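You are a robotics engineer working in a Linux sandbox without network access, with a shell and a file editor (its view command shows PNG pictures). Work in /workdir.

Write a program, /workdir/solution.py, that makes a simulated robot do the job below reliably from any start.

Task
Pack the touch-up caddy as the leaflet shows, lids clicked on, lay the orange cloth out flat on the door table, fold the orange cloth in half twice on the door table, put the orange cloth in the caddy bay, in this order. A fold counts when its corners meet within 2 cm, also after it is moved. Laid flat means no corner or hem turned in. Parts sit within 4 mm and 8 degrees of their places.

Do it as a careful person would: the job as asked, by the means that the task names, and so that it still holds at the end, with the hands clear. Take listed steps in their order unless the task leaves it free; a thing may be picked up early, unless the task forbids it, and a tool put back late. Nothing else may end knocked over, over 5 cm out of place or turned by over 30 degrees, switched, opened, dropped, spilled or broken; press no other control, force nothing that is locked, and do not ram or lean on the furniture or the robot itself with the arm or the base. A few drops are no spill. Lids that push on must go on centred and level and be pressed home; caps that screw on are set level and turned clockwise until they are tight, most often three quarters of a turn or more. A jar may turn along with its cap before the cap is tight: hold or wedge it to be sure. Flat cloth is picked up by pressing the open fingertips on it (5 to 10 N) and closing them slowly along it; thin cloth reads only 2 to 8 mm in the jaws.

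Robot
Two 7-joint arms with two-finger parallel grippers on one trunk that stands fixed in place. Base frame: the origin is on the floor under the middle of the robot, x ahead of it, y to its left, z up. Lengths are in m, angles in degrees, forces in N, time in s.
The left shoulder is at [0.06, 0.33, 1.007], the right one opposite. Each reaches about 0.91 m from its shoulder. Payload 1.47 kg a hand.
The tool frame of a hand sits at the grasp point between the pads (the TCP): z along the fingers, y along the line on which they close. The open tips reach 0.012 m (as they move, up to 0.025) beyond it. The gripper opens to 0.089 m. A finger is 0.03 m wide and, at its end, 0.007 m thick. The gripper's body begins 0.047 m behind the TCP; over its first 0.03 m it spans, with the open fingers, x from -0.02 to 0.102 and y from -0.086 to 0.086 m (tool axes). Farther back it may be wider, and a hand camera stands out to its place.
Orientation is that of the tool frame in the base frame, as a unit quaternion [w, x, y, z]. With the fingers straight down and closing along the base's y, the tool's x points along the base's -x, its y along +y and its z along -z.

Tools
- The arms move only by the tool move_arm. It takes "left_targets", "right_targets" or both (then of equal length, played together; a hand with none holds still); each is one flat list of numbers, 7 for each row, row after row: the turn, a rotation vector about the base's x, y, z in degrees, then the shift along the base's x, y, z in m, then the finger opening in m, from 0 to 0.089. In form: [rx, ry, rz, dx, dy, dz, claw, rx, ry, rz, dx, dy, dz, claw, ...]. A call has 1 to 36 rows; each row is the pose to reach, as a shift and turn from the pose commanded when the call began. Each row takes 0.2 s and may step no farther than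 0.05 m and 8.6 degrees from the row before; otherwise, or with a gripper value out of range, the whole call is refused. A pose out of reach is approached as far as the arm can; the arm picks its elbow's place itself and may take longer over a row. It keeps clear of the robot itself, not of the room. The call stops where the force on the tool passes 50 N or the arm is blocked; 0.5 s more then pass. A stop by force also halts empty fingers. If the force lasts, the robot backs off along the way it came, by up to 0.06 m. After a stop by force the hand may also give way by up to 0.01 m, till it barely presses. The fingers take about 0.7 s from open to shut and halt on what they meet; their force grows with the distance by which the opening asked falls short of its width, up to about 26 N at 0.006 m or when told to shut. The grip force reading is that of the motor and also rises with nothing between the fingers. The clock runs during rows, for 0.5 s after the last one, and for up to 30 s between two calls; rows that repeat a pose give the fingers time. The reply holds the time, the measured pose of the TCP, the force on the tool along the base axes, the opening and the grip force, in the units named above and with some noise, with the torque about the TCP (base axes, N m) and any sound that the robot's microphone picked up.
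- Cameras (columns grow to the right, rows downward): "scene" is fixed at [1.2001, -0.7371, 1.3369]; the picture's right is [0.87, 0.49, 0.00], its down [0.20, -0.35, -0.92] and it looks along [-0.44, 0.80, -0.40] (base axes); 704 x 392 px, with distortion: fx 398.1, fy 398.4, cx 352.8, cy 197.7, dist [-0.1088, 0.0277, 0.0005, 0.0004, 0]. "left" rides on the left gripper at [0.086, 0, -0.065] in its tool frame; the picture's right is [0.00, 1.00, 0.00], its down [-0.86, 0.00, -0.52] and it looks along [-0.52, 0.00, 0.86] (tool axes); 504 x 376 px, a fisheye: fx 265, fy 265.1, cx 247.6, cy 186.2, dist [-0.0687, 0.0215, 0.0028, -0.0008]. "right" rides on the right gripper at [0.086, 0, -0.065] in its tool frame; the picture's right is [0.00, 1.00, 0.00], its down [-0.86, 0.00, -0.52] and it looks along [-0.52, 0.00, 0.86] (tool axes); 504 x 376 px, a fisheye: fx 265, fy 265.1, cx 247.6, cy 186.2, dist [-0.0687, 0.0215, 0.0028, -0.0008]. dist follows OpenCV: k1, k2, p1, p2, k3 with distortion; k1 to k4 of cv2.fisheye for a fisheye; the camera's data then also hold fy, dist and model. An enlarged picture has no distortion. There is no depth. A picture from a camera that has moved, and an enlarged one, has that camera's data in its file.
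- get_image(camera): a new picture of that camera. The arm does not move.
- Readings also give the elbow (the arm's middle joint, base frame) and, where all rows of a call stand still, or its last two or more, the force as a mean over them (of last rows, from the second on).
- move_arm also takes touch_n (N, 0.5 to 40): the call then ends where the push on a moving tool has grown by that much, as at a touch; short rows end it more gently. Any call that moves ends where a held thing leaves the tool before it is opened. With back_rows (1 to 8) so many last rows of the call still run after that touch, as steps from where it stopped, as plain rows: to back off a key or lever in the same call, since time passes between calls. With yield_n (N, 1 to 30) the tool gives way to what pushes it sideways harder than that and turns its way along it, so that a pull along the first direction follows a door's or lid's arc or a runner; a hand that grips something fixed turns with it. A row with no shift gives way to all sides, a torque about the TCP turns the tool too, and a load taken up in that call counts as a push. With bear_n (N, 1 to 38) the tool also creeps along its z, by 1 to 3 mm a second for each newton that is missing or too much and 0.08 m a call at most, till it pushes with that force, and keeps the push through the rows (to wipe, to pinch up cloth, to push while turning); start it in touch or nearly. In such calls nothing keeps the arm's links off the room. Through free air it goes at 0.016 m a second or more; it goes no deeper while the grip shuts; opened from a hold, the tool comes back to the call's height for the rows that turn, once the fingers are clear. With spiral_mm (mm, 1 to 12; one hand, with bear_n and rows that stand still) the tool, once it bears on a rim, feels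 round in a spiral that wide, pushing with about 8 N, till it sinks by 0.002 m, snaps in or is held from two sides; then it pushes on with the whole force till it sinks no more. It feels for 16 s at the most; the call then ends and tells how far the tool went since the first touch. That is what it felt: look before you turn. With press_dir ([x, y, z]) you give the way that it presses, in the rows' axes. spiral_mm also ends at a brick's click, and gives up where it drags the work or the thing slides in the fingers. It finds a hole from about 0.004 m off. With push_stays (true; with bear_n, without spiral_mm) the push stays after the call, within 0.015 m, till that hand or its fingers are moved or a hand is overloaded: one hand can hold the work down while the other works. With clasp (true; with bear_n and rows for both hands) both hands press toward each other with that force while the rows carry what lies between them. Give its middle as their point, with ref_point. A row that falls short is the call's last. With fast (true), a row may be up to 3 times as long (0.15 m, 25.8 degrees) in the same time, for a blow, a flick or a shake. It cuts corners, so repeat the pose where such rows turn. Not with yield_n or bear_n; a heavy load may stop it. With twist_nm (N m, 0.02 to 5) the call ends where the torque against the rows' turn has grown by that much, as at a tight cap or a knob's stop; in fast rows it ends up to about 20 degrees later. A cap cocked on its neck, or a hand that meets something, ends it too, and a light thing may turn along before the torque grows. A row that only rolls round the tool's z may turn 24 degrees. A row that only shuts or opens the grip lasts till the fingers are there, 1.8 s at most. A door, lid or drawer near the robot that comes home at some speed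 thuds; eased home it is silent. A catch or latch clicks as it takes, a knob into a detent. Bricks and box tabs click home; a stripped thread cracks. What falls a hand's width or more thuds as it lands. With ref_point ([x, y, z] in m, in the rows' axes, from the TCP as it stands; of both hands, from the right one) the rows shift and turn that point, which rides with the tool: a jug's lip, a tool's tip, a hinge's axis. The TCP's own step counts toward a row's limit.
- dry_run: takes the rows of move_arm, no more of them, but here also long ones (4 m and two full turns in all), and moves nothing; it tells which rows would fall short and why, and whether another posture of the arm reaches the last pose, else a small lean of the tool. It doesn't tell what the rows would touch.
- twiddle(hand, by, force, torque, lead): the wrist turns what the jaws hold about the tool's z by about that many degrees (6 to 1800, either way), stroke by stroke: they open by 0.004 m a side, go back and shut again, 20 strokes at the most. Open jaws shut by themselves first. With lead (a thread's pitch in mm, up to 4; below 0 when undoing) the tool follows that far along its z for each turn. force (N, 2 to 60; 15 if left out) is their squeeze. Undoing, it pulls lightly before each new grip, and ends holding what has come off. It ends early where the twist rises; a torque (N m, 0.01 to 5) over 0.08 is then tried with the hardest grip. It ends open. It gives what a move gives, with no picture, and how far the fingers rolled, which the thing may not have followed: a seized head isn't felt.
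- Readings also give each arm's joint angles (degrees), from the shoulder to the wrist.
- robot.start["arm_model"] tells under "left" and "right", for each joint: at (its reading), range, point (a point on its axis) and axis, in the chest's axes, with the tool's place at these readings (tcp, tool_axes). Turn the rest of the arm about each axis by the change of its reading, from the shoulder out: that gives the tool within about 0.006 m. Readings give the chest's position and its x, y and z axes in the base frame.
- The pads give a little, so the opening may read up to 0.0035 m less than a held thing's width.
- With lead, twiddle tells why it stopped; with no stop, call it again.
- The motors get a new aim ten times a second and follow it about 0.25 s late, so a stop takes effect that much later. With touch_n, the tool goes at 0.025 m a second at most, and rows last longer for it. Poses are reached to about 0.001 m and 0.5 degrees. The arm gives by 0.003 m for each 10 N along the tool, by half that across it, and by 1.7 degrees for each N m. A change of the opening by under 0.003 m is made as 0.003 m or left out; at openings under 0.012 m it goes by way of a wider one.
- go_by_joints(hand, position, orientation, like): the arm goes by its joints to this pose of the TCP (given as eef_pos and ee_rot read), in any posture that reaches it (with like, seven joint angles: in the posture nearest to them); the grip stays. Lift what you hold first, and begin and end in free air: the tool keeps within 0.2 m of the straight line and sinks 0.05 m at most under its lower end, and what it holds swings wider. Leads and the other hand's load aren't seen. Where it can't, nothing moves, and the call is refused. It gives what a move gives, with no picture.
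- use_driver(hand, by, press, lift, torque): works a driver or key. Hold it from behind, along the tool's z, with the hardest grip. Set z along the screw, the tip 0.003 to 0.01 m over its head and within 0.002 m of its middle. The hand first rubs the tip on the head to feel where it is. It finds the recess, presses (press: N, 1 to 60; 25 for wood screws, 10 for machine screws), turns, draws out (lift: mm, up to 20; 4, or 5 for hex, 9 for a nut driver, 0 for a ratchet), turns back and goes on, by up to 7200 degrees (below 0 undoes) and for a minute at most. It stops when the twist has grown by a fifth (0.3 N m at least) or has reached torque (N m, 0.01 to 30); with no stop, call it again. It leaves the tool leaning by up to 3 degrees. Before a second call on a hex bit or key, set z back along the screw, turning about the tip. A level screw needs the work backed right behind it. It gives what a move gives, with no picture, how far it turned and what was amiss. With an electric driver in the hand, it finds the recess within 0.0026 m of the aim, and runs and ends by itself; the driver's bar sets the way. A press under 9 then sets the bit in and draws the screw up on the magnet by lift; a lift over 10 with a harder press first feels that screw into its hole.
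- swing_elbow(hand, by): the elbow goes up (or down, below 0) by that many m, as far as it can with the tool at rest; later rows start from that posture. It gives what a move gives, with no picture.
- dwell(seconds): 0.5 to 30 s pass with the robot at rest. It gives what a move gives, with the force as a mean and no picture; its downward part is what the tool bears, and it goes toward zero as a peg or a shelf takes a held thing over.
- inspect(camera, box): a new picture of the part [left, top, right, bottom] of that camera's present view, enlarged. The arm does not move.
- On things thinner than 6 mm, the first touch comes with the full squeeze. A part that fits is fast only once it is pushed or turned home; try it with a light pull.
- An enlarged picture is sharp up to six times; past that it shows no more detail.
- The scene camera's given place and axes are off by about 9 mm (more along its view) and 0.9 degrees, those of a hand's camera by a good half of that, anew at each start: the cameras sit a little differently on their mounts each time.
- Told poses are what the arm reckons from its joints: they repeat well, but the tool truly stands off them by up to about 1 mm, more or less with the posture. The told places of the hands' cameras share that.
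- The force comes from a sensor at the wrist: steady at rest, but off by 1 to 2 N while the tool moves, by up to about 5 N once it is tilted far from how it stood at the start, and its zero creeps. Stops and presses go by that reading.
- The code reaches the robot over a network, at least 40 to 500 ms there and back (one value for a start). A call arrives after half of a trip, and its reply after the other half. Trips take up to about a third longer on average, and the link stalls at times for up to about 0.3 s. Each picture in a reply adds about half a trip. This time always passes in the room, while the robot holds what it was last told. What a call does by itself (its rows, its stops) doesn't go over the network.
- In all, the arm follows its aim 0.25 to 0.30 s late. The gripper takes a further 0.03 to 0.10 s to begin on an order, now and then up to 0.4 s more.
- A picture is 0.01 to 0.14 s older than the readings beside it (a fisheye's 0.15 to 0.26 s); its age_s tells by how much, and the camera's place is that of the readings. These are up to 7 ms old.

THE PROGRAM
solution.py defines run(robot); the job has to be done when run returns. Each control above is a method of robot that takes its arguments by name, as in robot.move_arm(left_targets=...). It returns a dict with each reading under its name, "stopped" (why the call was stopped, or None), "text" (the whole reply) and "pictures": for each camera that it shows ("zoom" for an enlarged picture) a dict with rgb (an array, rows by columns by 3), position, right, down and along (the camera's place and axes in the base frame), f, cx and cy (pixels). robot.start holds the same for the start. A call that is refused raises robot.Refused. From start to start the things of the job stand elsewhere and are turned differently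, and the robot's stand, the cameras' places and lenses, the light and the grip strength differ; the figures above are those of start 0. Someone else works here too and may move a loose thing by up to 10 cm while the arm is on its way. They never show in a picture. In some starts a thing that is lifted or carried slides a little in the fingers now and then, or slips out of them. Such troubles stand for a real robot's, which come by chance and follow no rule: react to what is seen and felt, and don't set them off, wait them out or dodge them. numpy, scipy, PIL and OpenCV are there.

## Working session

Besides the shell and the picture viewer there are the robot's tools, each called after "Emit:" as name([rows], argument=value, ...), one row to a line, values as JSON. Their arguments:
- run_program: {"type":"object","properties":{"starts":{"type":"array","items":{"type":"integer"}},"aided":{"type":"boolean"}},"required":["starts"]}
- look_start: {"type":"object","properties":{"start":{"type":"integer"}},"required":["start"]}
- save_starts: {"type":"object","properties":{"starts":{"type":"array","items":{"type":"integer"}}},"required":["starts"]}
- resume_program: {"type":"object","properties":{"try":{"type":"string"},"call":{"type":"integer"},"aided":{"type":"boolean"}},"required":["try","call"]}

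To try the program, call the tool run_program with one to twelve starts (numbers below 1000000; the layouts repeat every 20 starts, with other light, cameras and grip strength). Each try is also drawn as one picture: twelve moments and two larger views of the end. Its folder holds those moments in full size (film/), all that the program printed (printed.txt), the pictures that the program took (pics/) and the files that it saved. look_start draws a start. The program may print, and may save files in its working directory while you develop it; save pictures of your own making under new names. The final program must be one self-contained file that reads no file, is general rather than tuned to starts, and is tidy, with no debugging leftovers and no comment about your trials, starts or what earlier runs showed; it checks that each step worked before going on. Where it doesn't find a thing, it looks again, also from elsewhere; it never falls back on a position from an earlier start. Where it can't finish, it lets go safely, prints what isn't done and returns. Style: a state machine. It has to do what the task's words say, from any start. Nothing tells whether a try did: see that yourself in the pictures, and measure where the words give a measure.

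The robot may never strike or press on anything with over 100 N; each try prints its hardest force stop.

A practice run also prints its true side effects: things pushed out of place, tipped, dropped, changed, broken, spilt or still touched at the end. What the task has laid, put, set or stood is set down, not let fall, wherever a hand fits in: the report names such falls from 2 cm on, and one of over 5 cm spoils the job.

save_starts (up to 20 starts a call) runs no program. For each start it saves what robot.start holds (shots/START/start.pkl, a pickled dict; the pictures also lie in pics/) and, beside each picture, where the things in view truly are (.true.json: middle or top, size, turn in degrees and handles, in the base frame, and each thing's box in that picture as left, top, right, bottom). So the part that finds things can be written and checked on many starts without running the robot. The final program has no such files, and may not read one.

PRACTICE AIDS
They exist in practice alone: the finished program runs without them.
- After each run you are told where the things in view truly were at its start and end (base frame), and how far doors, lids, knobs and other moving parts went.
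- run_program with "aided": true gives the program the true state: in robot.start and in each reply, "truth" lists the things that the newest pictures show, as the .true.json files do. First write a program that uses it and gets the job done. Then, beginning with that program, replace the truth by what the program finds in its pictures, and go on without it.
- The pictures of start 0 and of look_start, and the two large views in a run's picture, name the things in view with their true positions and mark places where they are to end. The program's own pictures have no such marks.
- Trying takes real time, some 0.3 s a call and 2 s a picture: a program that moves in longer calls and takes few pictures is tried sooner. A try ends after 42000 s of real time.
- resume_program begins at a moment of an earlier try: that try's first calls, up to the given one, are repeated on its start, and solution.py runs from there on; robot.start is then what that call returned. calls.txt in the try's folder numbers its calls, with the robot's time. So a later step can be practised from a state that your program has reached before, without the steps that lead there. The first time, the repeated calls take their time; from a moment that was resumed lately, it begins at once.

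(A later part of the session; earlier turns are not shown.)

```bash
cd /workdir; cat src/c_parts.py src/d_stand.py
```

```text
# ---------------------------------------------------------------- the parts

# The least and the greatest tints of each shade, against those of the bare wood.
SHADES = {'white': ((-0.22, -0.3, 0.15), (-0.14, -0.21, 0.9)), 'sage': ((-0.46, 0.0, -0.3), (-0.33, 0.08, 0.25)),
          'walnut': ((0.15, -0.03, -0.9), (0.28, 0.18, -0.35)), 'black': ((-0.22, -0.32, -1.8), (-0.11, -0.19, -0.35))}
PAINTS = 'white', 'sage', 'walnut'


@dataclass(frozen=True)
class Kind:
    name: str
    length: float
    width: float
    height: float
    grip: float      # height of the fingertips over the part's foot
    mouth: float     # z of the foot as it enters its seat
    entered: float   # z of the foot when it is surely in
    home: float      # z of the foot when it is home

    @property
    def round(self):
        return self.length == self.width

    def rims(self):
        return circle(0, self.width / 2, 36) if self.round else rectangle(np.zeros(2), [self.width / 2, self.length / 2])

    def depth(self, xy):
        """How far points of the part's own frame lie inside its outline."""
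        if self.round:
            return self.width / 2 - np.linalg.norm(xy, axis=-1)
        return (np.array([self.width, self.length]) / 2 - abs(xy)).min(-1)


STICK = Kind('stick', 0.048, 0.014, 0.014, 0.0045, RACK_TOP, 0.902, 0.898)
JAR = Kind('jar', 0.035, 0.035, 0.043, 0.0215, RACK_TOP, 0.896, BAY_FLOOR)
LID = Kind('lid', 0.037, 0.037, 0.012, 0.002, 0.928, 0.925, 0.920)
MARKER = Kind('marker', 0.015, 0.015, 0.072, 0.053, RACK_TOP, 0.896, BAY_FLOOR)
JAR_NECK = circle(0, 0.0163, 36)


@dataclass(eq=False)
class Part:
    kind: Kind
    colour: str
    pose: np.ndarray
    foot: float

    @property
    def top(self):
        return self.foot + self.kind.height

    def cloud(self):
        rim = self.kind.rims()[:, :2]
        if not self.kind.round:
            rim = np.vstack([rim, np.array([(a, b) for a in (-0.5, 0.5) for b in (-0.5, 0.5)]) * [self.kind.width, self.kind.length]])
        return np.vstack([at(placed(self.pose, rim), z) for z in np.linspace(self.top, self.foot, 2 + int(self.kind.height / 0.006))])


def ground(rack, xy):
    """Height of what a loose part stands on."""
    x, y = np.moveaxis(own(rack, xy), -1, 0)
    return np.select([(abs(y) > 0.116) | (abs(x + 0.085) > 0.145), x < -0.025], [TABLE, BAY_FLOOR], RACK_TOP)[()]


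def wood_tint(view, rack):
    spots = np.array([[(x, y) for x in np.linspace(-0.22, 0.05, 40)] for y in np.linspace(-0.14, 0.14, 40)])
    colours = view.colours(at(placed(rack, spots), BAY_FLOOR)).reshape(-1, 3)
    return np.median(tints(colours[colours[:, 0] > 30]), 0)


def likeness(rgb, wood, colour):
    """From 0 to 1: how well pixels match a shade."""
    tint = tints(rgb) - wood
    miss = (tint - np.clip(tint, *SHADES[colour])) / (0.07, 0.1, 0.25)
    return 1 / (1 + (miss ** 2).sum(-1) ** 2).astype(np.float32)


def spot_part(view, wood, kind, colour, centre, half, z, known=()):
    """Pose of the best match for the top of such a part, at height z within the patch and not on a known part, or None."""
    plan = Map(view, centre, np.add(half, 0.032), z, 0.002)
    like = likeness(plan.rgb, wood, colour)
    if kind is JAR:
        white = likeness(plan.rgb, wood, 'white')
        like = (like >= np.max([likeness(plan.rgb, wood, paint) for paint in PAINTS], 0)).astype(np.float32)
    free = (abs(plan.grid - centre[:2]) < half).all(-1)
    pixels = view.pixels(at(plan.grid, z))
    for part in known:
        free &= part.kind.depth(own(part.pose, view.points(pixels, part.top))) < -0.003
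    offsets = -plan.cell * np.moveaxis(np.indices((33, 33)) - 16, 0, -1)

    def mean(image, area):
        return cv2.filter2D(image, -1, area.astype(np.float32) / area.sum())

    best = 0.52, None
    for yaw in [0] if kind.round else range(-90, 90, 6):
        depth = kind.depth(turned(offsets, -yaw))
        around = abs(depth + 0.004) < 0.002
        if kind is JAR:
            score = np.minimum(mean(like, depth > 0.01), mean(white, abs(depth - 0.0027) < 0.001)) - 0.7 * mean(white, around)
        else:
            score = mean(like, depth > 0.001) - mean(like, around)
        score = np.where(free, score, 0)
        if score.max() > best[0]:
            best = score.max(), np.array([*plan.grid.reshape(-1, 2)[score.argmax()], yaw])
    spot_part.score = best[0]  #dbg
    return best[1]


def measure_part(view, mount, part):
    """Exact pose of a part from a view straight above it."""
    return fit_rims([view.picture], mount, JAR_NECK if part.kind is JAR else part.kind.rims(), part.pose, part.top, (0.003, 0.0015))[0]


def read_strips(view, wood, rack):
    """The paint that the colour strip of each column asks for."""
    spots = np.array([[(STRIP_X, y + d) for d in np.linspace(-0.015, 0.015, 9)] for y in COLUMNS])
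    colours = view.colours(at(placed(rack, spots), RACK_TOP))
    return max(permutations(PAINTS), key=lambda paints: sum(likeness(c, wood, paint).mean() for c, paint in zip(colours, paints)))


# ---------------------------------------------------------------- how to take a part

@dataclass
class Transfer:
    part: Part
    turn: float       # of the tool against the part
    tilt: float
    shift: float      # of the fingers along the tool's x
    span: float       # of the part between the fingers
    take_yaw: float = 0.0   # of the tool
    leave_yaw: float = 0.0
    room: float = -1.0
    merit: float = -np.inf

    @property
    def opening(self):
        return self.span + (0.014 if self.part.kind.round else 0.007)

    def hand(self, xy, foot, yaw):
        R = tool(yaw, self.tilt)
        tips = at(xy[:2] + self.shift * along(yaw), foot + self.part.kind.grip + HALF_FINGER * R[2, 0])
        return tips - tip_length(self.span) * R[:, 2], R


def caddy_cloud(rack):
    walls = [BAY_MIDDLE + (BAY_HALF + grown) * np.array(side) for grown in (0, 0.006)
             for s in np.linspace(-1, 1, 60) for side in ((s, -1), (s, 1), (-1, s), (1, s))]
    walls += [(x, y) for x in np.arange(-0.025, 0.061, 0.003) for y in (-0.116, 0.116)]
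    walls += [(0.06, y) for y in np.arange(-0.116, 0.116, 0.003)]
    return np.vstack([at(placed(rack, walls), z) for z in (RACK_TOP, RACK_TOP - 0.008)])


def near(cloud, xy, radius):
    return np.vstack([cloud[np.linalg.norm(cloud[:, :2] - xy[:2], axis=1) < radius], np.zeros(3)])


class Relief:
    """The heights of the table and of what stands on it, each widened by a margin."""

    CELL, HALF = 0.002, 0.5

    def __init__(self, rack, cloud):
        self.corner = rack[:2] - self.HALF
        count = int(2 * self.HALF / self.CELL)
        heights = ground(rack, self.corner + self.CELL * np.moveaxis(np.indices((count, count)), 0, -1))
        np.maximum.at(heights, self.cells(cloud), cloud[:, 2])
        self.heights = cv2.dilate(heights, cv2.getStructuringElement(cv2.MORPH_ELLIPSE, (7, 7)))

    def cells(self, points):
        return tuple(np.moveaxis(np.clip((points[..., :2] - self.corner) / self.CELL + 0.5, 0, 2 * self.HALF / self.CELL - 1).astype(int), -1, 0))

    def lift(self, points):
        """How far a body has to rise for its points to be above everything."""
        return (self.heights[self.cells(points)] - points[..., 2]).max(-1)


def hand_points(opening):
    """Points of the fingers, the gripper's body and the wrist in the tool's frame."""
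    fingers = [(x, side * (opening / 2 + thick * (0.0075 + 0.5 * behind)), tip_length(opening) - behind)
               for x, side, thick, behind in product((-0.014, 0, 0.014), (-1, 1), (0, 1), np.linspace(0, 0.055, 6))]
    across = np.linspace(-0.086, 0.086, 10)
    return np.array([*fingers, *product(np.linspace(-0.025, 0.105, 8), across, [-0.047]), *product([-0.05], across, np.linspace(-0.075, -0.25, 10))])


def plan_carry(relief, points, start, end, gate):
    """Poses that take a body with these points of the tool's frame from one pose to another, low and around the tall things.

    The way may bend near its start, and at the gate."""
    turn = Rot.from_matrix(end[1] @ start[1].T).as_rotvec()
    asides = [[]] + [[start[0][:2] + far * along(angle)] for far, angle in product((0.03, 0.06), range(0, 360, 30))]
    routes = []
    for aside, gates in product(asides, ([], [gate])):
        corners = np.array([start[0][:2], *aside, *gates, end[0][:2]])
        run = np.r_[0, np.cumsum(length(np.diff(corners, axis=0)) + 1e-6)]
        shares = np.linspace(0, 1, 2 + int(max(run[-1] / 0.015, length(turn) / 0.13)))
        places = at(np.stack([np.interp(shares * run[-1], run, axis) for axis in corners.T], 1), 0.0)
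        turns = Rot.from_rotvec(shares[:, None] * turn).as_matrix() @ start[1]
        body = places[:, None] + points @ turns.transpose(0, 2, 1)
        places[:, 2] = maximum_filter1d(relief.lift(body), 3) + 0.008
        cost = ((places[:, 2] + body[..., 2].min(1) - TABLE + 0.02) ** 2).sum() * (0.85 if gates else 1)
        routes.append((cost, list(zip(places, turns))))
    return min(routes, key=lambda route: route[0])[1]


def plan_transfer(arm, part, goal, cloud):
    """The grasp that has room around the fingers and lets the arm reach both the part and its goal (x, y, yaw)."""
    kind, cloud = part.kind, near(cloud, part.pose, 0.16)
    best = Transfer(part, 0, 0, 0, 0)

    def yaws(way, pose, foot):
        options = np.arange(-75.0, 106, 15) if kind.round else [wrap(pose[2] + way.turn, 180) + k for k in (0, 180)]
        return [yaw for yaw in options if -75 <= yaw <= 115 and arm.reaches(*way.hand(pose, foot, yaw))]

    for turn, span in [(0, kind.length)] if kind.round else [(0, kind.length), (90, kind.width)]:
        for tilt, shift in product(range(0, 40, 3), [0.0] if kind.round else np.arange(-0.012, 0.0181, 0.003)):
            way = Transfer(part, turn, tilt, shift, span)
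            cost = 0.06 * abs(shift - (0 if kind.round else 0.0003 * tilt)) + 3e-5 * tilt
            enough = 0.006 if kind.round else 0.002
            leave_yaws = yaws(way, goal, kind.mouth) if enough - cost > best.merit else []
            for yaw in yaws(way, part.pose, part.foot) if leave_yaws else []:
                room = clearance(*way.hand(part.pose, part.foot, yaw), way.opening, cloud)
                merit = min(room, enough) - cost - 5e-6 * abs(yaw - 10)
                if merit > best.merit:
                    best = Transfer(part, turn, tilt, shift, span, yaw, min(leave_yaws, key=lambda y: abs(y - 10)), room, merit)
    return best


def plan_nudge(arm, part, goal, cloud):
    """How to slide a hemmed-in part under the shut fingertips to where it can be taken: (hand pose, shift), or None."""
    cloud = near(cloud, part.pose, 0.19)
    presses = []
    for yaw, offset in product(range(-45, 91, 15), product((-0.005, 0, 0.005), repeat=2)):
        lean = arm.least_tilt(part.pose[:2] + 0.02 * along(yaw), part.top, yaw)
        if lean < 36:
            spot = part.pose[:2] + offset + min(0.0015 * lean, HALF_FINGER - 0.002) * along(yaw)
            pose = tip_pose(spot, part.top, yaw, lean, 0)
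            presses.append((min(clearance(*pose, 0, cloud), 0.002) - 0.1 * np.linalg.norm(offset) - 3e-5 * lean, pose))
    pose = max(presses, key=lambda press: press[0])[1] if presses else None
    low = cloud[cloud[:, 2] > part.foot + 0.001]
    for distance in (0.015, 0.03) if presses else ():
        choices = []
        for shift in distance * along(np.arange(0, 360, 30)):
            depths = [part.kind.depth(own(part.pose, low[:, :2] - s * shift)).max(initial=-1) for s in (0, 0.5, 1)]
            if max(depths[1:]) < min(depths[0], -0.004) + 0.001 and arm.reaches(pose[0] + at(shift, 0), pose[1]):
                way = plan_transfer(arm, Part(part.kind, part.colour, part.pose + at(shift, 0), part.foot), goal, cloud)
                choices.append((way.merit - 0.1 * depths[2], way.room, shift))
        if choices and max(choices, key=lambda choice: choice[0])[1] > 0.002:
            return pose, at(max(choices, key=lambda choice: choice[0])[2], 0)
    return None


# ---------------------------------------------------------------- the leaflet's stand

# In the stand's own frame x runs away from the robot; the board leans toward the robot, over the base plate.
STAND_HALF = np.array([0.0965, 0.21])
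BOARD = np.array([(0.0965, -0.21, TABLE + 0.003), (0.0965, 0.21, TABLE + 0.003), (-0.048, 0.21, TABLE + 0.265), (-0.048, -0.21, TABLE + 0.265)])
PLATE = np.array([(0.0, 0.21, TABLE), (-0.0965, 0.21, TABLE), (-0.0965, -0.21, TABLE), (0.0, -0.21, TABLE)])
GUSSET = np.array([-0.058, -0.126])


def spot_stand(view, wood, corners, centre, half):
    """Pose of the stand, by the white edges that run through these of its corners, or None."""
    tint = tints(cv2.GaussianBlur(view.picture['rgb'].astype(np.float32), (0, 0), 0.7)) - wood
    white = np.clip(-(tint[..., 0] + tint[..., 1]) / 0.3, 0, 1) * (tint[..., 2] > -0.7) * (tint[..., 0] > -0.4)
    white = np.pad(white, 1)
    edges = list(zip(corners, corners[1:]))
    spots = np.vstack([a + np.linspace(0.08, 0.92, 10)[:, None] * (b - a) for a, b in edges])
    inward = np.repeat([unit(corners.mean(0) - (a + b) / 2) for a, b in edges], 10, 0)
    pose, yaws, score = np.array([*centre, 0.0]), np.arange(-24, 25, 4.0), 0.0
    for cell, reach in ((0.01, 0.012), (0.002, 0.004)):
        places = pose[:2] + np.array(list(product(*(np.arange(-h, h, cell) for h in half))))
        scores = []
        for yaw in yaws:
            inside, outside = [np.clip(view.pixels(at(places[:, None] + turned(rim[:, :2], yaw), rim[:, 2])) + 1.5, 0, np.array(white.shape[::-1]) - 1).astype(int)
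                               for rim in (spots + reach * inward, spots - reach * inward)]
            scores.append((white[inside[..., 1], inside[..., 0]] - white[outside[..., 1], outside[..., 0]]).mean(1))
        turn, place = np.unravel_index(np.argmax(scores), np.shape(scores))
        pose, score = np.array([*places[place], yaws[turn]]), max(score, np.max(scores))
        half, yaws = (0.02, 0.02), pose[2] + np.arange(-4, 4.1, 0.5)
    spot_stand.score = score  #dbg
    return pose if score > 0.45 else None


def stand_cloud(pose):
    """Points of the stand's board, base plate and gussets."""
    rise, side = np.mgrid[0:1:28j, -1:1:31j].reshape(2, -1, 1)
    board = BOARD[0] + rise * (BOARD[3] - BOARD[0]) + (side + 1) * (0, STAND_HALF[1], 0)
    plate = at(np.hstack([2 * rise - 1, side]) * STAND_HALF, TABLE + 0.004)
    gussets = np.hstack([-0.085 + 0.065 * rise, np.sign(side + 0.01) * GUSSET[1], TABLE + 0.21 * rise])
    points = np.vstack([board, plate, gussets])
    return at(placed(pose, points), points[:, 2])


def gusset_hold(pose, back=0.0):
    """Pose of the right hand at the gusset on its side, or that far back from it."""
    R = tool(pose[2], 60)
    return at(placed(pose, GUSSET), TABLE + 0.06) - back * R[:, 2], R
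```

```bash
cd /workdir; cat src/e_cloth.py src/h_job.py src/z_dbg.py; cat mk.sh dev/x11.py
```

```text
# ---------------------------------------------------------------- the cloth as it is seen

SIDE = 0.31


@dataclass
class Tip:
    index: int          # on the rim
    xy: np.ndarray
    inward: np.ndarray
    angle: float
    doubt: float        # that it is a corner of the cloth, in degrees


def cloth_mask(plan, wood):
    """The largest orange patch. Beyond the table's edge it has to differ from the reddish floor as well."""
    tint, x = tints(cv2.GaussianBlur(plan.rgb, (0, 0), 0.8)) - wood, plan.grid[..., 0]
    orange = plan.seen & (tint[..., 0] > 0.18) & (tint[..., 2] > -1.2) & ((x > TABLE_NEAR + 0.008) | (tint[..., 1] > 0.24)) & (x < TABLE_FAR - 0.03)
    orange = cv2.morphologyEx(orange.astype(np.uint8), cv2.MORPH_CLOSE, np.ones((3, 3), np.uint8))
    contours = sorted(cv2.findContours(orange, cv2.RETR_EXTERNAL, cv2.CHAIN_APPROX_NONE)[0], key=cv2.contourArea)
    return cv2.drawContours(np.zeros_like(orange), contours[-1:], -1, 1, -1)


def fit_line(points):
    """Direction and a point of the line through the points."""
    return cv2.fitLine(points * 1e3, cv2.DIST_HUBER, 0, 0.01, 0.01).reshape(2, 2) / [[1.0], [1e3]]


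def table_edge(view, y):
    """The x of the table's near edge."""
    plan = Map(view, (TABLE_NEAR, y), (0.02, 0.18))
    change = length(gaussian_filter1d(tints(plan.rgb) * (3, 3, 1), 1.5, axis=0, order=1))
    return plan.grid[np.median(change[:, abs(plan.grid[0, :, 1] - y) > 0.09], 1).argmax(), 0, 0]


def far_end(points, expected, angle):
    """How far the middle of a strip's end lies from where it is expected, given points that cover the strip."""
    ahead, aside = own(np.r_[expected, angle], points).T
    middle = abs(aside) < 0.06
    if middle.sum() < 500:
        return np.zeros(2)
    end = np.percentile(ahead[middle], 97) + 0.002
    sides = np.percentile(aside[ahead > end - 0.03], (1, 99))
    return turned((end, sides.mean() if abs(np.ptp(sides) - SIDE / 2) < 0.015 else 0), angle)


class Outline:
    """The cloth's silhouette: its rim, anticlockwise in steps of a millimetre, the tips that stand out of it and the four sides that fit it."""

    def __init__(self, plan, mask):
        self.plan = plan  #dbg
        self.share = mask.sum() * plan.cell ** 2 / SIDE ** 2
        self.middle = plan.grid[mask > 0].mean(0)
        contour = max(cv2.findContours(mask, cv2.RETR_EXTERNAL, cv2.CHAIN_APPROX_NONE)[0], key=len)
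        rim = gaussian_filter1d(plan.xy(contour[:, 0]), 1.0, axis=0, mode='wrap')
        rim = rim if cross(rim, np.roll(rim, -1, 0)).sum() > 0 else rim[::-1]
        rim = np.vstack([rim, rim[:1]])
        run = np.r_[0, np.cumsum(length(np.diff(rim, axis=0)))]
        self.rim = np.stack([np.interp(np.arange(0, run[-1], 0.001), run, axis) for axis in rim.T], 1)
        self.tips = self.find_tips()
        self.corners = self.fit_corners()
        self.sides = length(self.corners - np.roll(self.corners, 1, 0))
        self.gaps = np.array([self.gap(corner) for corner in self.corners])

    def find_tips(self):
        def bend(span):
            back, ahead = (unit(np.roll(self.rim, k, 0) - self.rim) for k in (span, -span))
            return np.degrees(np.arctan2(cross(ahead, back), (ahead * back).sum(1))) % 360, unit(ahead + back)

        (close, _), (wide, inward), (widest, _) = bend(8), bend(25), bend(45)
        angles, tips = (wide + close) / 2, []
        while angles.min() < 145 or not tips:
            i = angles.argmin()
            tips.append(Tip(i, self.rim[i], inward[i], angles[i], (abs(close[i] - 100) + abs(wide[i] - 92) + abs(widest[i] - 90)) / 3))
            angles[np.arange(i - 20, i + 21) % len(angles)] = 180
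        return tips

    def fit_corners(self):
        box = cv2.boxPoints(cv2.minAreaRect(self.rim.astype(np.float32))).astype(float)
        box = box if cross(box[1] - box[0], box[2] - box[1]) > 0 else box[::-1]
        lines = []
        for a, b in zip(box, np.roll(box, -1, 0)):
            run, depth = (self.rim - a) @ (b - a) / length(b - a) ** 2, cross(unit(b - a), self.rim - a)
            side = self.rim[(abs(run - 0.5) < 0.36) & (depth < 0.3 * length(box - np.roll(box, 1, 0)).min())]
            lines.append(fit_line(side if len(side) > 30 else np.array([a, b])))
        crossings = [p + u * cross(q - p, v) / cross(u, v) if abs(cross(u, v)) > 0.7 else corner for corner, (u, p), (v, q) in zip(box, np.roll(lines, 1, 0), lines)]
        return np.array(crossings, float)

    def gap(self, corner):
        """How far the rim falls short of a corner, or of the point where the two hems next to it would meet."""
        nearest = length(self.rim - corner).argmin()
        (u, p), (v, q) = (fit_line(self.rim.take(nearest + side * np.arange(18, 60), 0, mode='wrap')) for side in (-1, 1))
        blunt = -self.depth(p + u * cross(q - p, v) / cross(u, v)) if abs(cross(u, v)) > 0.85 else 0.015
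        return max(-self.depth(corner), blunt, 0)

    def depth(self, xy):
        """How far a spot lies inside the rim."""
        return cv2.pointPolygonTest((self.rim * 1e3).astype(np.float32), tuple(xy * 1e3), True) / 1e3

    def nearest(self, spots):
        return self.rim[length(np.asarray(spots)[:, None] - self.rim).argmin(1)]

    def midline(self, toward):
        """The middle of the side that faces a direction, and that of the opposite side."""
        middles = self.nearest((self.corners + np.roll(self.corners, -1, 0)) / 2)
        first = (middles @ along(toward)).argmax()
        return middles[first], middles[first - 2]

    def outward(self, i):
        """The direction in which the side from corner i - 1 to corner i faces."""
        return turned(unit(self.corners[i] - self.corners[i - 1]), -90)

    def ends(self):
        """The two points of the rim that lie farthest apart."""
        rim = self.rim[::3]
        apart = length(rim[:, None] - rim)
        return rim[list(np.unravel_index(apart.argmax(), apart.shape))]

    def hems(self):
        """(doubt, a, b) for all stretches of the rim that could be a whole hem from corner a to corner b."""
        for a, b in permutations(self.tips, 2):
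            stretch = np.roll(self.rim, -a.index, 0)[:(b.index - a.index) % len(self.rim) + 1]
            span, way = length(b.xy - a.xy), unit(b.xy - a.xy)
            if 0.22 < span < SIDE + 0.02 and len(stretch) < 360:
                sharper, blunter = sorted((a.angle, b.angle))
                bow = abs(cross(way, stretch - a.xy)).max()
                yield abs(span - 0.3) / 0.025 + bow / 0.015 + max(sharper - 100, 0) / 5 + max(blunter - 105, 0) / 20 + 0.8 * abs(way[0]), a.xy, b.xy


# ---------------------------------------------------------------- how to pinch the cloth

PINCH, STROKE, SCOOP = 0.042, 0.08, 0.06   # openings from which the fingers pinch, to which they stroke, with which they take an overhang
BITE = 0.026                               # how much of an overhang the fingers take
OFF_TABLE = TABLE_NEAR - 0.025             # x at which the cloth hangs in front of the table
HOLDING = 0.0007                           # least opening with cloth between the shut fingers


@dataclass
class Pinch:
    arm: Arm
    xy: np.ndarray
    floor: float
    yaw: float
    tilt: float
    opening: float
    inward: np.ndarray   # the finger on this side keeps its place while the other one closes on it; zero: both move

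    @property
    def held(self):
        """Where the fingers meet."""
        closing = along(self.yaw + 90)
        return self.xy + self.opening / 2 * closing * np.sign(closing @ self.inward)

    def pose(self, height, claw):
        xy = self.held + (self.xy - self.held) * claw / self.opening
        return (*tip_pose(xy, self.floor + height, self.yaw, self.tilt, claw), claw)


def plan_pinch(arm, xy, floor, yaws, opening, inward, cloud):
    """The pinch at the first of the yaws that the arm reaches fairly upright and clear of the points, or None."""
    choices = []
    for rank, yaw in enumerate(yaws):
        pinch = Pinch(arm, xy, floor, yaw, 0.0, opening, np.asarray(inward))
        pinch.tilt = max(arm.least_tilt(spot, floor, yaw) for spot in (xy, pinch.held))
        if pinch.tilt <= 32 and clearance(*pinch.pose(0, opening), near(cloud, xy, 0.2)) > 0.003:
            choices.append((rank + max(pinch.tilt - 16, 0) / 4, pinch))
    return min(choices, key=lambda choice: choice[0])[1] if choices and xy[0] > TABLE_NEAR + 0.02 else None


def around(yaw, most):
    """Angles that stray ever farther from a yaw, to both sides."""
    return yaw + np.array(sorted(range(-most, most + 1, 15), key=abs))


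class Job:
    """What the states share, and the first and last states."""

    LEFT_POSTURE, RIGHT_POSTURE = [-30, 0, 0, 80, 15, 60, -35], [10, -30, 0, 100, 0, 70, 10]

    def __init__(self, robot):
        self.rig = Rig(robot)
        self.eye = Eye(self.rig)
        self.rack = self.wood = None   # pose of the caddy's rack; tints of its bare wood
        self.packing, self.standing, self.folding = Packing(self), Standing(self), Folding(self)

    def get_ready(self):
        """Turns both hands so that their cameras are on the far side."""
        rig, (left, right) = self.rig, self.rig.arms
        rig.move({left: [(at(left.p, 1.25), None)] * 2, right: [([0.3, right.p[1], 1.22], None), ([0.3, -0.2, 1.25], None)]})
        rig.swing(right, [0.33, -0.25, 1.2], tool(0, 30), self.RIGHT_POSTURE)
        rig.swing(left, *self.eye.pose([0.55, 0.6, 1.33], 0, 28), self.LEFT_POSTURE)
        return self.packing.find_caddy

    def give_up(self):
        """Lowers whatever the hands hold until it touches, lets go, and puts the stand back."""
        for arm in self.rig.arms:
            if arm.claw < arm.width and arm.width > HOLDING:
                self.rig.go(arm, (at(arm.p, TABLE + 0.03), None), step=0.02, touch_n=4)
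                self.rig.go(arm, (None, None, min(arm.width + 0.02, WIDE)), still=2)
            self.rig.go(arm, (arm.p - 0.08 * arm.R[:, 2], None))
        return self.standing.bring_back if self.standing.goal is not None else self.withdraw

    def withdraw(self):
        left = self.rig.left
        self.rig.go(left, (at(left.p, max(left.p[2], 1.2)), None))

    def undone(self):
        standing, folding = self.standing, self.folding
        steps = [(f'packing the {seat.colour} {seat.kind.name}', seat.filled) for seat in self.packing.seats] or [('packing the caddy', False)]
        steps += [('laying the cloth flat', folding.flat), ('folding the cloth twice', folding.folds == 2), ('putting the cloth in the bay', folding.stowed),
                  ('putting the leaflet back', standing.home is None or length(standing.pose[:2] - standing.home[:2]) < 0.04)]
        return [step for step, done in steps if not done]


def run(robot):
    job = Job(robot)
    state, after_trouble = job.get_ready, [job.give_up, job.withdraw]
    state = dbg_begin(job, state)  #dbg
    while state:
        try:
            dbg_state(job, state)  #dbg
            state = state()
        except (Trouble, robot.Refused) as trouble:
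            print('Trouble:', trouble)
            state = after_trouble.pop(0) if after_trouble else None
    undone = job.undone()
    print('Not done: ' + '; '.join(undone) if undone else 'All done.')


import builtins, pickle
from itertools import combinations
np.set_printoptions(precision=3, suppress=True, linewidth=220)
DBG = dict(n=0, stop=None, state='')
def dbg(*a):
    with open('log.txt', 'a') as f: builtins.print(*a, file=f)
def tru(things):
    d = {}
    for t in things or []: d.setdefault(t['name'], t)
    return d
def true_near(things, xy):
    c = [t for t in things or [] if 'centre' in t and 'yaw' in t]
    t = min(c, key=lambda t: np.linalg.norm(np.array(t['centre'][:2]) - xy[:2]), default=None)
    return t and (t['centre'], t['yaw'], t.get('tilt'))
def heard(rig): return [l.replace('the force on the tool changed by as much as was asked; ', 'TOUCH').replace("the commanded pose now lies on the row's line, as far along as the tool got", '').replace('stopped in ', '') for l in rig.reply['text'].split('\n') if not l.startswith(('left_', 'right_', 'time', 'chest', 'left joints', 'right joints', 'hardest', 'stops so'))][:3]
def dbg_move(rig, part, options):
    miss = {a.side: ((a.p - t[-1][0]) * 1e3).round() for a, t in part.items()}
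    with open('joints.txt', 'a') as f: builtins.print(rig.reply['time_s'], DBG['state'], *[(a.side[0], a.p, np.round(a.joints).astype(int).tolist()) for a in part], heard(rig) or '', file=f)
    if 'touch_n' not in options and 'bear_n' not in options and (rig.reply['stopped'] or max(length(m) for m in miss.values()) > 5): dbg('  !move', rig.reply['time_s'], miss, str(heard(rig))[:400])
def dbg_save(im, tag):
    im = np.ascontiguousarray(im); cv2.putText(im, '%s %s' % (DBG.get('k', ''), tag), (5, im.shape[0] - 8), 0, 0.7, (255, 255, 255)); cv2.imwrite('see%02d.png' % DBG['n'], im); DBG['n'] += 1
def dbg_cloth(s):
    o = s.outline; c = tru(s.eye.truth).get('orange cloth'); C = np.array(c['own_corners']) if c else np.zeros((4, 3))
    dbg('SEE', DBG['n'], DBG['state'], s.last, 't', s.rig.reply['time_s'], 'share %.3f' % o.share, 'sides', (o.sides * 1e3).round(), 'gaps', (o.gaps * 1e3).round(), c and c['lies_open'], 'd', (np.array([length(a - b) for a, b in combinations(C, 2)]) * 1e3).round(), 'z', (C[:, 2] * 1e3 - 880).round())
    im = np.clip(o.plan.rgb, 0, 255).astype(np.uint8)[..., ::-1].copy()
    for t in o.tips: cv2.putText(im, '%d' % t.angle, tuple(o.plan.cells(t.xy).astype(int).tolist()), 0, 0.4, (255, 255, 255))
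    for k, q in enumerate(C): cv2.circle(im, tuple(o.plan.cells(q).astype(int).tolist()), 2, (255, 0, 0), -1); cv2.putText(im, 'abcd'[k], tuple((o.plan.cells(q + 0.012 * at(unit(o.middle - q[:2]), 0)) + (-4, 4)).astype(int).tolist()), 0, 0.45, (255, 60, 0))
    with open('outlines.pkl', 'ab') as f: pickle.dump(dict(n=DBG['n'], rgb=o.plan.rgb.astype(np.uint8), origin=o.plan.origin, wood=s.job.wood, C=C, last=s.last), f)
    big = np.full((430, 500, 3), 60, np.uint8); h, w = min(im.shape[0], 430), min(im.shape[1], 500); big[(430 - h) // 2:(430 - h) // 2 + h, (500 - w) // 2:(500 - w) // 2 + w] = im[:h, :w]
    dbg_save(big, '%s %s' % (DBG['state'][:11], s.last or ''))
def dbg_shot(s, tag, xy, half=0.19, z=0.98):
    cam = DBG['scene']; d = (at(xy, z) - cam['position']) @ np.stack([cam['right'], cam['down'], cam['along']], 1); u = np.array([cam['cx'], cam['cy']]) + cam['f'] * d[:2] / d[2]; h = cam['f'] * half / d[2]
    try: r = s.rig.robot.inspect(camera='scene', box=[int(v) for v in (*np.clip(u - (h, 0.86 * h), 0, (660, 350)), *np.clip(u + (h, 0.86 * h), 40, (704, 392)))])
    except Exception as e: return dbg('no shot', e)
    c = tru(r.get('truth')).get('orange cloth'); dbg('SHOT', DBG['n'], tag, s.left.width, s.right.width, c and c['own_corners']); dbg_save(cv2.resize(r['pictures']['zoom']['rgb'][..., ::-1], (500, 430)), tag)
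def dbg_stand(s, pose):
    t = tru(s.eye.truth).get('leaflet'); dbg('stand', pose, round(spot_stand.score, 2), t and (t['centre'], t['yaw']))
def dbg_state(job, state):
    DBG['state'] = state.__name__
    if state.__self__ is not job.packing: dbg('>', state.__name__, job.rig.reply['time_s'])
    dbg_hook(job, state)
def dbg_begin(job, state):
    robot = job.rig.robot; pics = robot.start.setdefault('pictures', {})
    for cam in ('left', 'scene'):
        if cam not in pics: pics.update(robot.get_image(camera=cam)['pictures'])
    DBG['scene'] = pics['scene']
    return dbg_first(job, state)
def dbg_hook(job, state): pass
def dbg_first(job, state): return state
def dbg_carry(s, route): return route
#!/bin/bash
# mk.sh [experiment files]: dev build;  mk.sh final: without debug lines
cd /workdir
if [ "$1" = final ]; then cat src/[a-h]_*.py | grep -v '#dbg' > solution.py; else cat src/[a-h]_*.py src/z_dbg.py "$@" > solution.py; fi
python -m py_compile solution.py
import traceback, time
def run(robot):
    t0 = time.time(); job = Job(robot); state = dbg_begin(job, job.get_ready); F = job.folding; errors = 0; real = None
    while state:
        try:
            dbg_state(job, state); name = state.__name__
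            if name == 'check_rack': state = job.standing.note_place; continue
            if name == 'bring_back':
                dbg('STOWED', time.time() - t0); state = F.look_at_cloth; F.lays = F.square_lays = 0
                if time.time() - t0 > 55 * 60: break
                continue
            if name in ('lay_anew', 'lay_from_both_hands') and time.time() - t0 > 80 * 60: break
            if name == 'stow': real, job.rack = job.rack, np.array([0.68, 0.27, 0.0])
            if name == 'look_at_cloth' and real is not None: job.rack = real
            state = state()
        except Exception as e:
            dbg('ERROR', traceback.format_exc()[-900:]); errors += 1
            if errors > 2: break
            state = F.look_at_cloth
    dbg('END', job.rig.reply['time_s'], time.time() - t0)
```

```bash
cd /workdir; sed -n 1,260p src/g_fold.py
```

```text
class Standing:
    """The states that slide the leaflet's stand out of the way and back."""

    PARKED = 0.925

    def __init__(self, job):
        self.job, self.rig, self.eye = job, job.rig, job.eye
        self.pose = self.home = self.goal = self.then = None
        self.slides = 0

    def find(self):
        """Looks for the stand where it should be, then from other places."""
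        expected = self.pose if self.pose is not None else np.array([0.5, self.job.rack[1] - 0.58])
        models = [(BOARD[[3, 0, 1, 2]], 0.62, 0.58), (PLATE, 0.52, 0.84)]
        for aside, (corners, camera_x, x) in product((0, 0.15, -0.15), models[::1 if expected[0] < 0.72 else -1]):
            y = expected[1] + aside
            self.rig.go(self.rig.left, (*self.eye.pose([camera_x, y + 0.04, 1.38], 0, 25), WIDE), still=1)
            view = self.eye.look((0.65, y), (0.35, 0.42), TABLE + 0.1)
            pose = spot_stand(view, self.job.wood, corners, (x, y), (0.2, 0.2))
            dbg_stand(self, pose)  #dbg
            if pose is not None:
                self.pose = pose
                return
        raise Trouble('the leaflet was not found')

    def note_place(self):
        self.find()
        self.home = self.pose
        return self.job.folding.find_heap

    def park(self):
        self.goal, self.then, self.slides = np.array([self.PARKED, self.home[1] + 0.015, 0]), self.job.folding.look_at_cloth, 0
        return self.check

    def bring_back(self):
        self.goal, self.then, self.slides = self.home, self.job.withdraw, 0
        return self.check

    def check(self):
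        self.find()
        if length(self.pose[:2] - self.goal[:2]) < 0.02 and abs(self.pose[2] - self.goal[2]) < 6:
            return self.then
        self.slides += 1
        if self.slides > 4:
            raise Trouble('the leaflet cannot be slid')
        return self.slide

    def slide(self):
        """The right hand takes the stand by its gusset from behind and slides it along the table."""
        rig, arm = self.rig, self.rig.right
        blocked = rig.go(arm, (*gusset_hold(self.pose, 0.13), 0.06), gusset_hold(self.pose, 0.04), gusset_hold(self.pose), still=1)
        if not blocked:
            rig.go(arm, (None, None, 0), still=1)
            dbg('gusset', arm.width)  #dbg
            if 0.001 < arm.width < 0.007:
                way = self.goal - self.pose
                aside = np.array([0, max(self.pose[1], self.goal[1]), 0])
                between = [(self.pose + share * way) * (1, 0, 1) + aside for share in (0.08, 0.92)]
                if not rig.go(arm, *map(gusset_hold, [*between, self.goal]), step=0.035):
                    self.pose = self.goal
        rig.go(arm, (None, None, 0.05), (None, None), (arm.p - 0.11 * arm.R[:, 2], None))
        if arm.p[0] > 0.6:
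            rest = self.job.folding.rest(arm)
            rig.go(arm, (rest[0] + (0.13, 0.1, -0.02), rest[1]))
            rig.swing(arm, *rest, self.job.RIGHT_POSTURE)
        return self.check

    def is_clear_of(self, outline):
        """Whether the stand can slide away without running into the cloth."""
        return outline.rim[:, 1].min() > placed(self.home, STAND_HALF * (1, 1))[1] + 0.01


class Folding:
    """The states that lay the cloth out, fold it and put it into the bay."""

    MOST_LAYS = 26
    BLUNT = 0.0065     # a corner that falls short by more is stroked
    CREASE_Y = 0.075   # where both arms reach the ends of a crease that runs along x

    def __init__(self, job):
        self.job, self.rig, self.eye = job, job.rig, job.eye
        self.left, self.right = job.rig.arms
        self.outline = self.pinches = self.bite = None
        self.last, self.let_go_at = None, np.zeros((0, 2))   # the last kind of lay, and where it ended
        self.lays = self.square_lays = self.strokes = self.failures = 0
        self.missed = []   # pinches that took nothing
        self.folds = 0
        self.flat = self.stowed = False
        self.chance = np.random.default_rng(0)

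    @property
    def y(self):
        """The middle of the room that the stand has left."""
        return self.job.standing.home[1] + 0.035

    def rest(self, arm):
        return np.array([0.42, self.y + (0.3 if arm is self.left else -0.4), 1.17]), tool(0, 30)

    # ---- looking

    def see(self, ys, z=TABLE):
        """The cloth's outline, from the first of these places along the table that shows all of it."""
        for y in ys:
            plans = {self.left: [(*self.eye.pose([0.52, y, 1.36], 0, 26), WIDE)]}
            if self.job.standing.pose[0] > 0.8:
                plans[self.right] = [(*self.rest(self.right), WIDE)]
            self.rig.move(plans, still=1)
            for arm in plans:
                self.rig.raise_elbow(arm)
            plan = Map(self.eye.look((0.65, y), 0.34), (0.65, y), 0.34, z, 0.003)
            mask = cloth_mask(plan, self.job.wood)
            if mask.sum() * plan.cell ** 2 > 0.005 and not mask[:, :4].any() and not mask[:, -4:].any():
                low, high = plan.grid[mask > 0].min(0), plan.grid[mask > 0].max(0)
                middle, half = (low + high) / 2, (high - low) / 2 + 0.025
                plan = Map(self.eye.look(middle, half), middle, half, z)
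                self.outline = Outline(plan, cloth_mask(plan, self.job.wood))
                dbg_cloth(self)  #dbg
                return self.outline
        raise Trouble('the cloth was not found')

    def see_in_room(self):
        return self.see(self.y + np.array([0, 0.2, 0.45, -0.12]))

    # ---- pinching and letting go

    def plan(self, arm, xy, yaws, opening, inward=(0, 0)):
        """A pinch, or None; there is none on the rack, nor past the stand's end, where other things lie."""
        floor, standing = ground(self.job.rack, xy), self.job.standing
        if floor >= RACK_TOP or xy[1] < standing.home[1] - STAND_HALF[1] + 0.015:
            return None
        return plan_pinch(arm, xy, floor, yaws, opening, inward, np.vstack([self.job.packing.obstacles(), stand_cloud(standing.pose)]))

    def approach(self, pinches, claw):
        def way(pinch):
            p, R, _ = pinch.pose(0.03, claw)
            return [(p - 0.07 * R[:, 2], R, claw), (p, R, claw)]

        stopped = self.rig.move({pinch.arm: way(pinch) for pinch in pinches})
        if stopped:
            self.raise_hands(pinches)
        return not stopped

    def pinch(self, pinches):
        """Presses the open fingertips on the cloth, closes them along it and lifts a little. Lets go again unless every hand holds."""
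        opening = pinches[0].opening
        if not self.approach(pinches, opening):
            return False
        closing = [(-0.0035, claw) for claw in np.linspace(opening, 0, int(opening / 0.0052) + 1)]
        steps = [(0.008, opening), (-0.0035, opening), *closing, (-0.0035, 0), (0.004, 0), (0.004, 0), (0.014, 0), (0.03, 0)]
        stopped = self.rig.move({pinch.arm: [pinch.pose(*step) for step in steps] for pinch in pinches})
        dbg('pinch', stopped, [(np.round(p.xy, 3).tolist(), round(p.yaw), int(p.tilt), p.arm.width) for p in pinches])  #dbg
        if stopped or min(pinch.arm.width for pinch in pinches) < HOLDING:
            self.unpinch(pinches)
            return False
        return True

    def unpinch(self, pinches):
        """A pinch played backwards: the pressing fingertips draw the gathered cloth flat again."""
        claws = np.arange(0.006, pinches[0].opening + 0.009, 0.007)
        steps = [(0.006, 0), (-0.0012, 0), *[(-0.0012, claw) for claw in claws], (-0.0012, claws[-1]), (0.02, claws[-1])]
        self.rig.move({pinch.arm: [pinch.pose(*step) for step in steps] for pinch in pinches}, step=0.03)
        self.raise_hands(pinches)

    def raise_hands(self, pinches):
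        self.rig.move({pinch.arm: [(at(pinch.arm.p, max(pinch.arm.p[2], TABLE + 0.13)), None)] for pinch in pinches})

    def release_at(self, arm, xy, yaw, inward, least_tilt=0):
        tilt = max(arm.least_tilt(xy - 0.03 * inward, TABLE, yaw), arm.least_tilt(xy, TABLE, yaw), least_tilt)
        return Pinch(arm, xy - PINCH / 2 * inward, TABLE, yaw, tilt if tilt < 32 else 0, PINCH, inward)

    # ---- laying the cloth out

    def count_lay(self):
        self.lays += 1
        self.strokes = 0
        if self.lays > self.MOST_LAYS:
            raise Trouble('the cloth could not be laid out and folded neatly')

    def tip_pinches(self):
        """(doubt, tip, pinch) for the ways in which the left hand can take a tip. Those far from where the cloth was last held are likely to be corners."""
        outline = self.outline
        origin = self.let_go_at.mean(0) if len(self.let_go_at) else outline.middle
        for tip, turn in product(outline.tips, (0, 45, -45, 90)):
            for inset in (0.036, 0.05, 0.065, 0.085):
                pinch = self.plan(self.left, tip.xy + inset * tip.inward, wrap(around(heading(tip.inward) + 90 + turn, 15), 180), PINCH, tip.inward * (turn != 90))
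                if pinch and outline.depth(pinch.xy) > 0.006:
                    failed = sum(length(pinch.xy - old.xy) < 0.02 and 1 + (abs(wrap(pinch.yaw - old.yaw, 180)) < 25) for old in self.missed)
                    yield tip.doubt + 800 * inset - 300 * length(tip.xy - origin) + abs(turn) / 8 + pinch.tilt / 2 + 12 * failed, tip, pinch
                    break

    def lay_from_one_hand(self, courses, turn_over=False):
        """Lets the cloth hang from a tip and draws it out along the one of the courses (start, end) that suits the wrist."""
        rig, arm = self.rig, self.left
        choices = list(self.tip_pinches())
        if not choices:
            raise Trouble('no part of the cloth is within reach')
        _, tip, pinch = min(choices, key=lambda choice: choice[0] + 6 * self.failures * self.chance.normal())
        if not self.pinch([pinch]):
            self.missed.append(pinch)
            return
        trailing = pinch.yaw - heading(tip.inward) + 180 * turn_over
        yaw, start, end = min(((wrap(trailing + heading(start - end)), start, end) for start, end in courses), key=lambda course: abs(course[0]))
        yaw, way, first = np.clip(yaw, -120, 120), unit(end - start), arm.p[:2]
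        dbg('one hand', tip.xy, round(tip.angle), round(tip.doubt), yaw)  #dbg
        hang = [(first, 0.15, pinch.yaw), ((first + start) / 2, 0.46, (pinch.yaw + yaw) / 2), (start, 0.46, yaw)]
        lay = [(start, 0.4), (end - 0.07 * way, 0.035), (end, 0.008)]
        stopped = rig.go(arm, *[carrying(*goal) for goal in hang], still=2)
        stopped = stopped or rig.go(arm, *[carrying(xy, height, yaw) for xy, height in lay], step=0.04)
        if stopped:
            rig.go(arm, (at(arm.p, max(arm.p[2], TABLE + 0.2)), None, PINCH))
        else:
            self.unpinch([self.release_at(arm, end, yaw, -way)])
        self.last, self.let_go_at, self.missed = 'one hand', end[None], []

    def find_heap(self):
        """Takes the cloth out of the stand's way, into the lane between the stand and the caddy."""
        lane = (self.job.standing.home[1] + STAND_HALF[1] + self.job.rack[1] - BAY_HALF[1]) / 2 + 0.01
        outline = self.see(lane + np.array([-0.05, 0.2, -0.3]))
        if self.job.standing.is_clear_of(outline):
            return self.job.standing.park
        self.count_lay()
        self.lay_from_one_hand([(np.array([0.42, lane]), np.array([0.83, lane]))])
        return self.find_heap

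    def lay_anew(self):
        """A cloth that was spread out before is turned over, which brings corners that are tucked under to the top."""
        ends = np.array([(0.59, self.y + 0.27), (0.59, self.y - 0.19)])
        self.lay_from_one_hand([ends, ends[::-1] + (0, -0.05)], self.last == 'square')
        return self.look_at_cloth

    def look_at_cloth(self):
        """Decides what the cloth needs next in order to lie flat."""
        before = self.outline.share
        outline = self.see_in_room()
        self.folds = 0
        spread = outline.share > 0.97 and outline.sides.min() > SIDE - 0.012
        if outline.share > 0.9 and outline.gaps.max() > self.BLUNT and not self.strokes:
            return self.stroke_corners
        self.flat = spread and outline.gaps.max() < min(0.0075 + 0.001 * self.square_lays, 0.011)
        if self.flat:
            return self.fold_first
        self.count_lay()
        self.failures = self.failures + 1 if abs(outline.share - before) < 0.04 and outline.share < 0.9 else 0
        if self.last == 'square' and self.square_lays % 4 == 0:
            return self.lay_anew
        for kind, a, b in self.holds():
            if (a - b) @ (0.5, 1) < 0:
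                a, b = b, a
            yaws = around(heading(a - b) - 90, 45 if kind == 'square' else 75)
            self.pinches = [self.plan(self.left, a, yaws, PINCH, b - a), self.plan(self.right, b, yaws, PINCH, a - b)]
            if all(self.pinches) and length(a - b) > 0.17:
                self.last = kind
                return self.lay_from_both_hands
        return self.lay_anew

    def stroke_corners(self):
        """At each corner that falls short, one fingertip holds the cloth down while the other one strokes outward."""
        outline = self.outline
```

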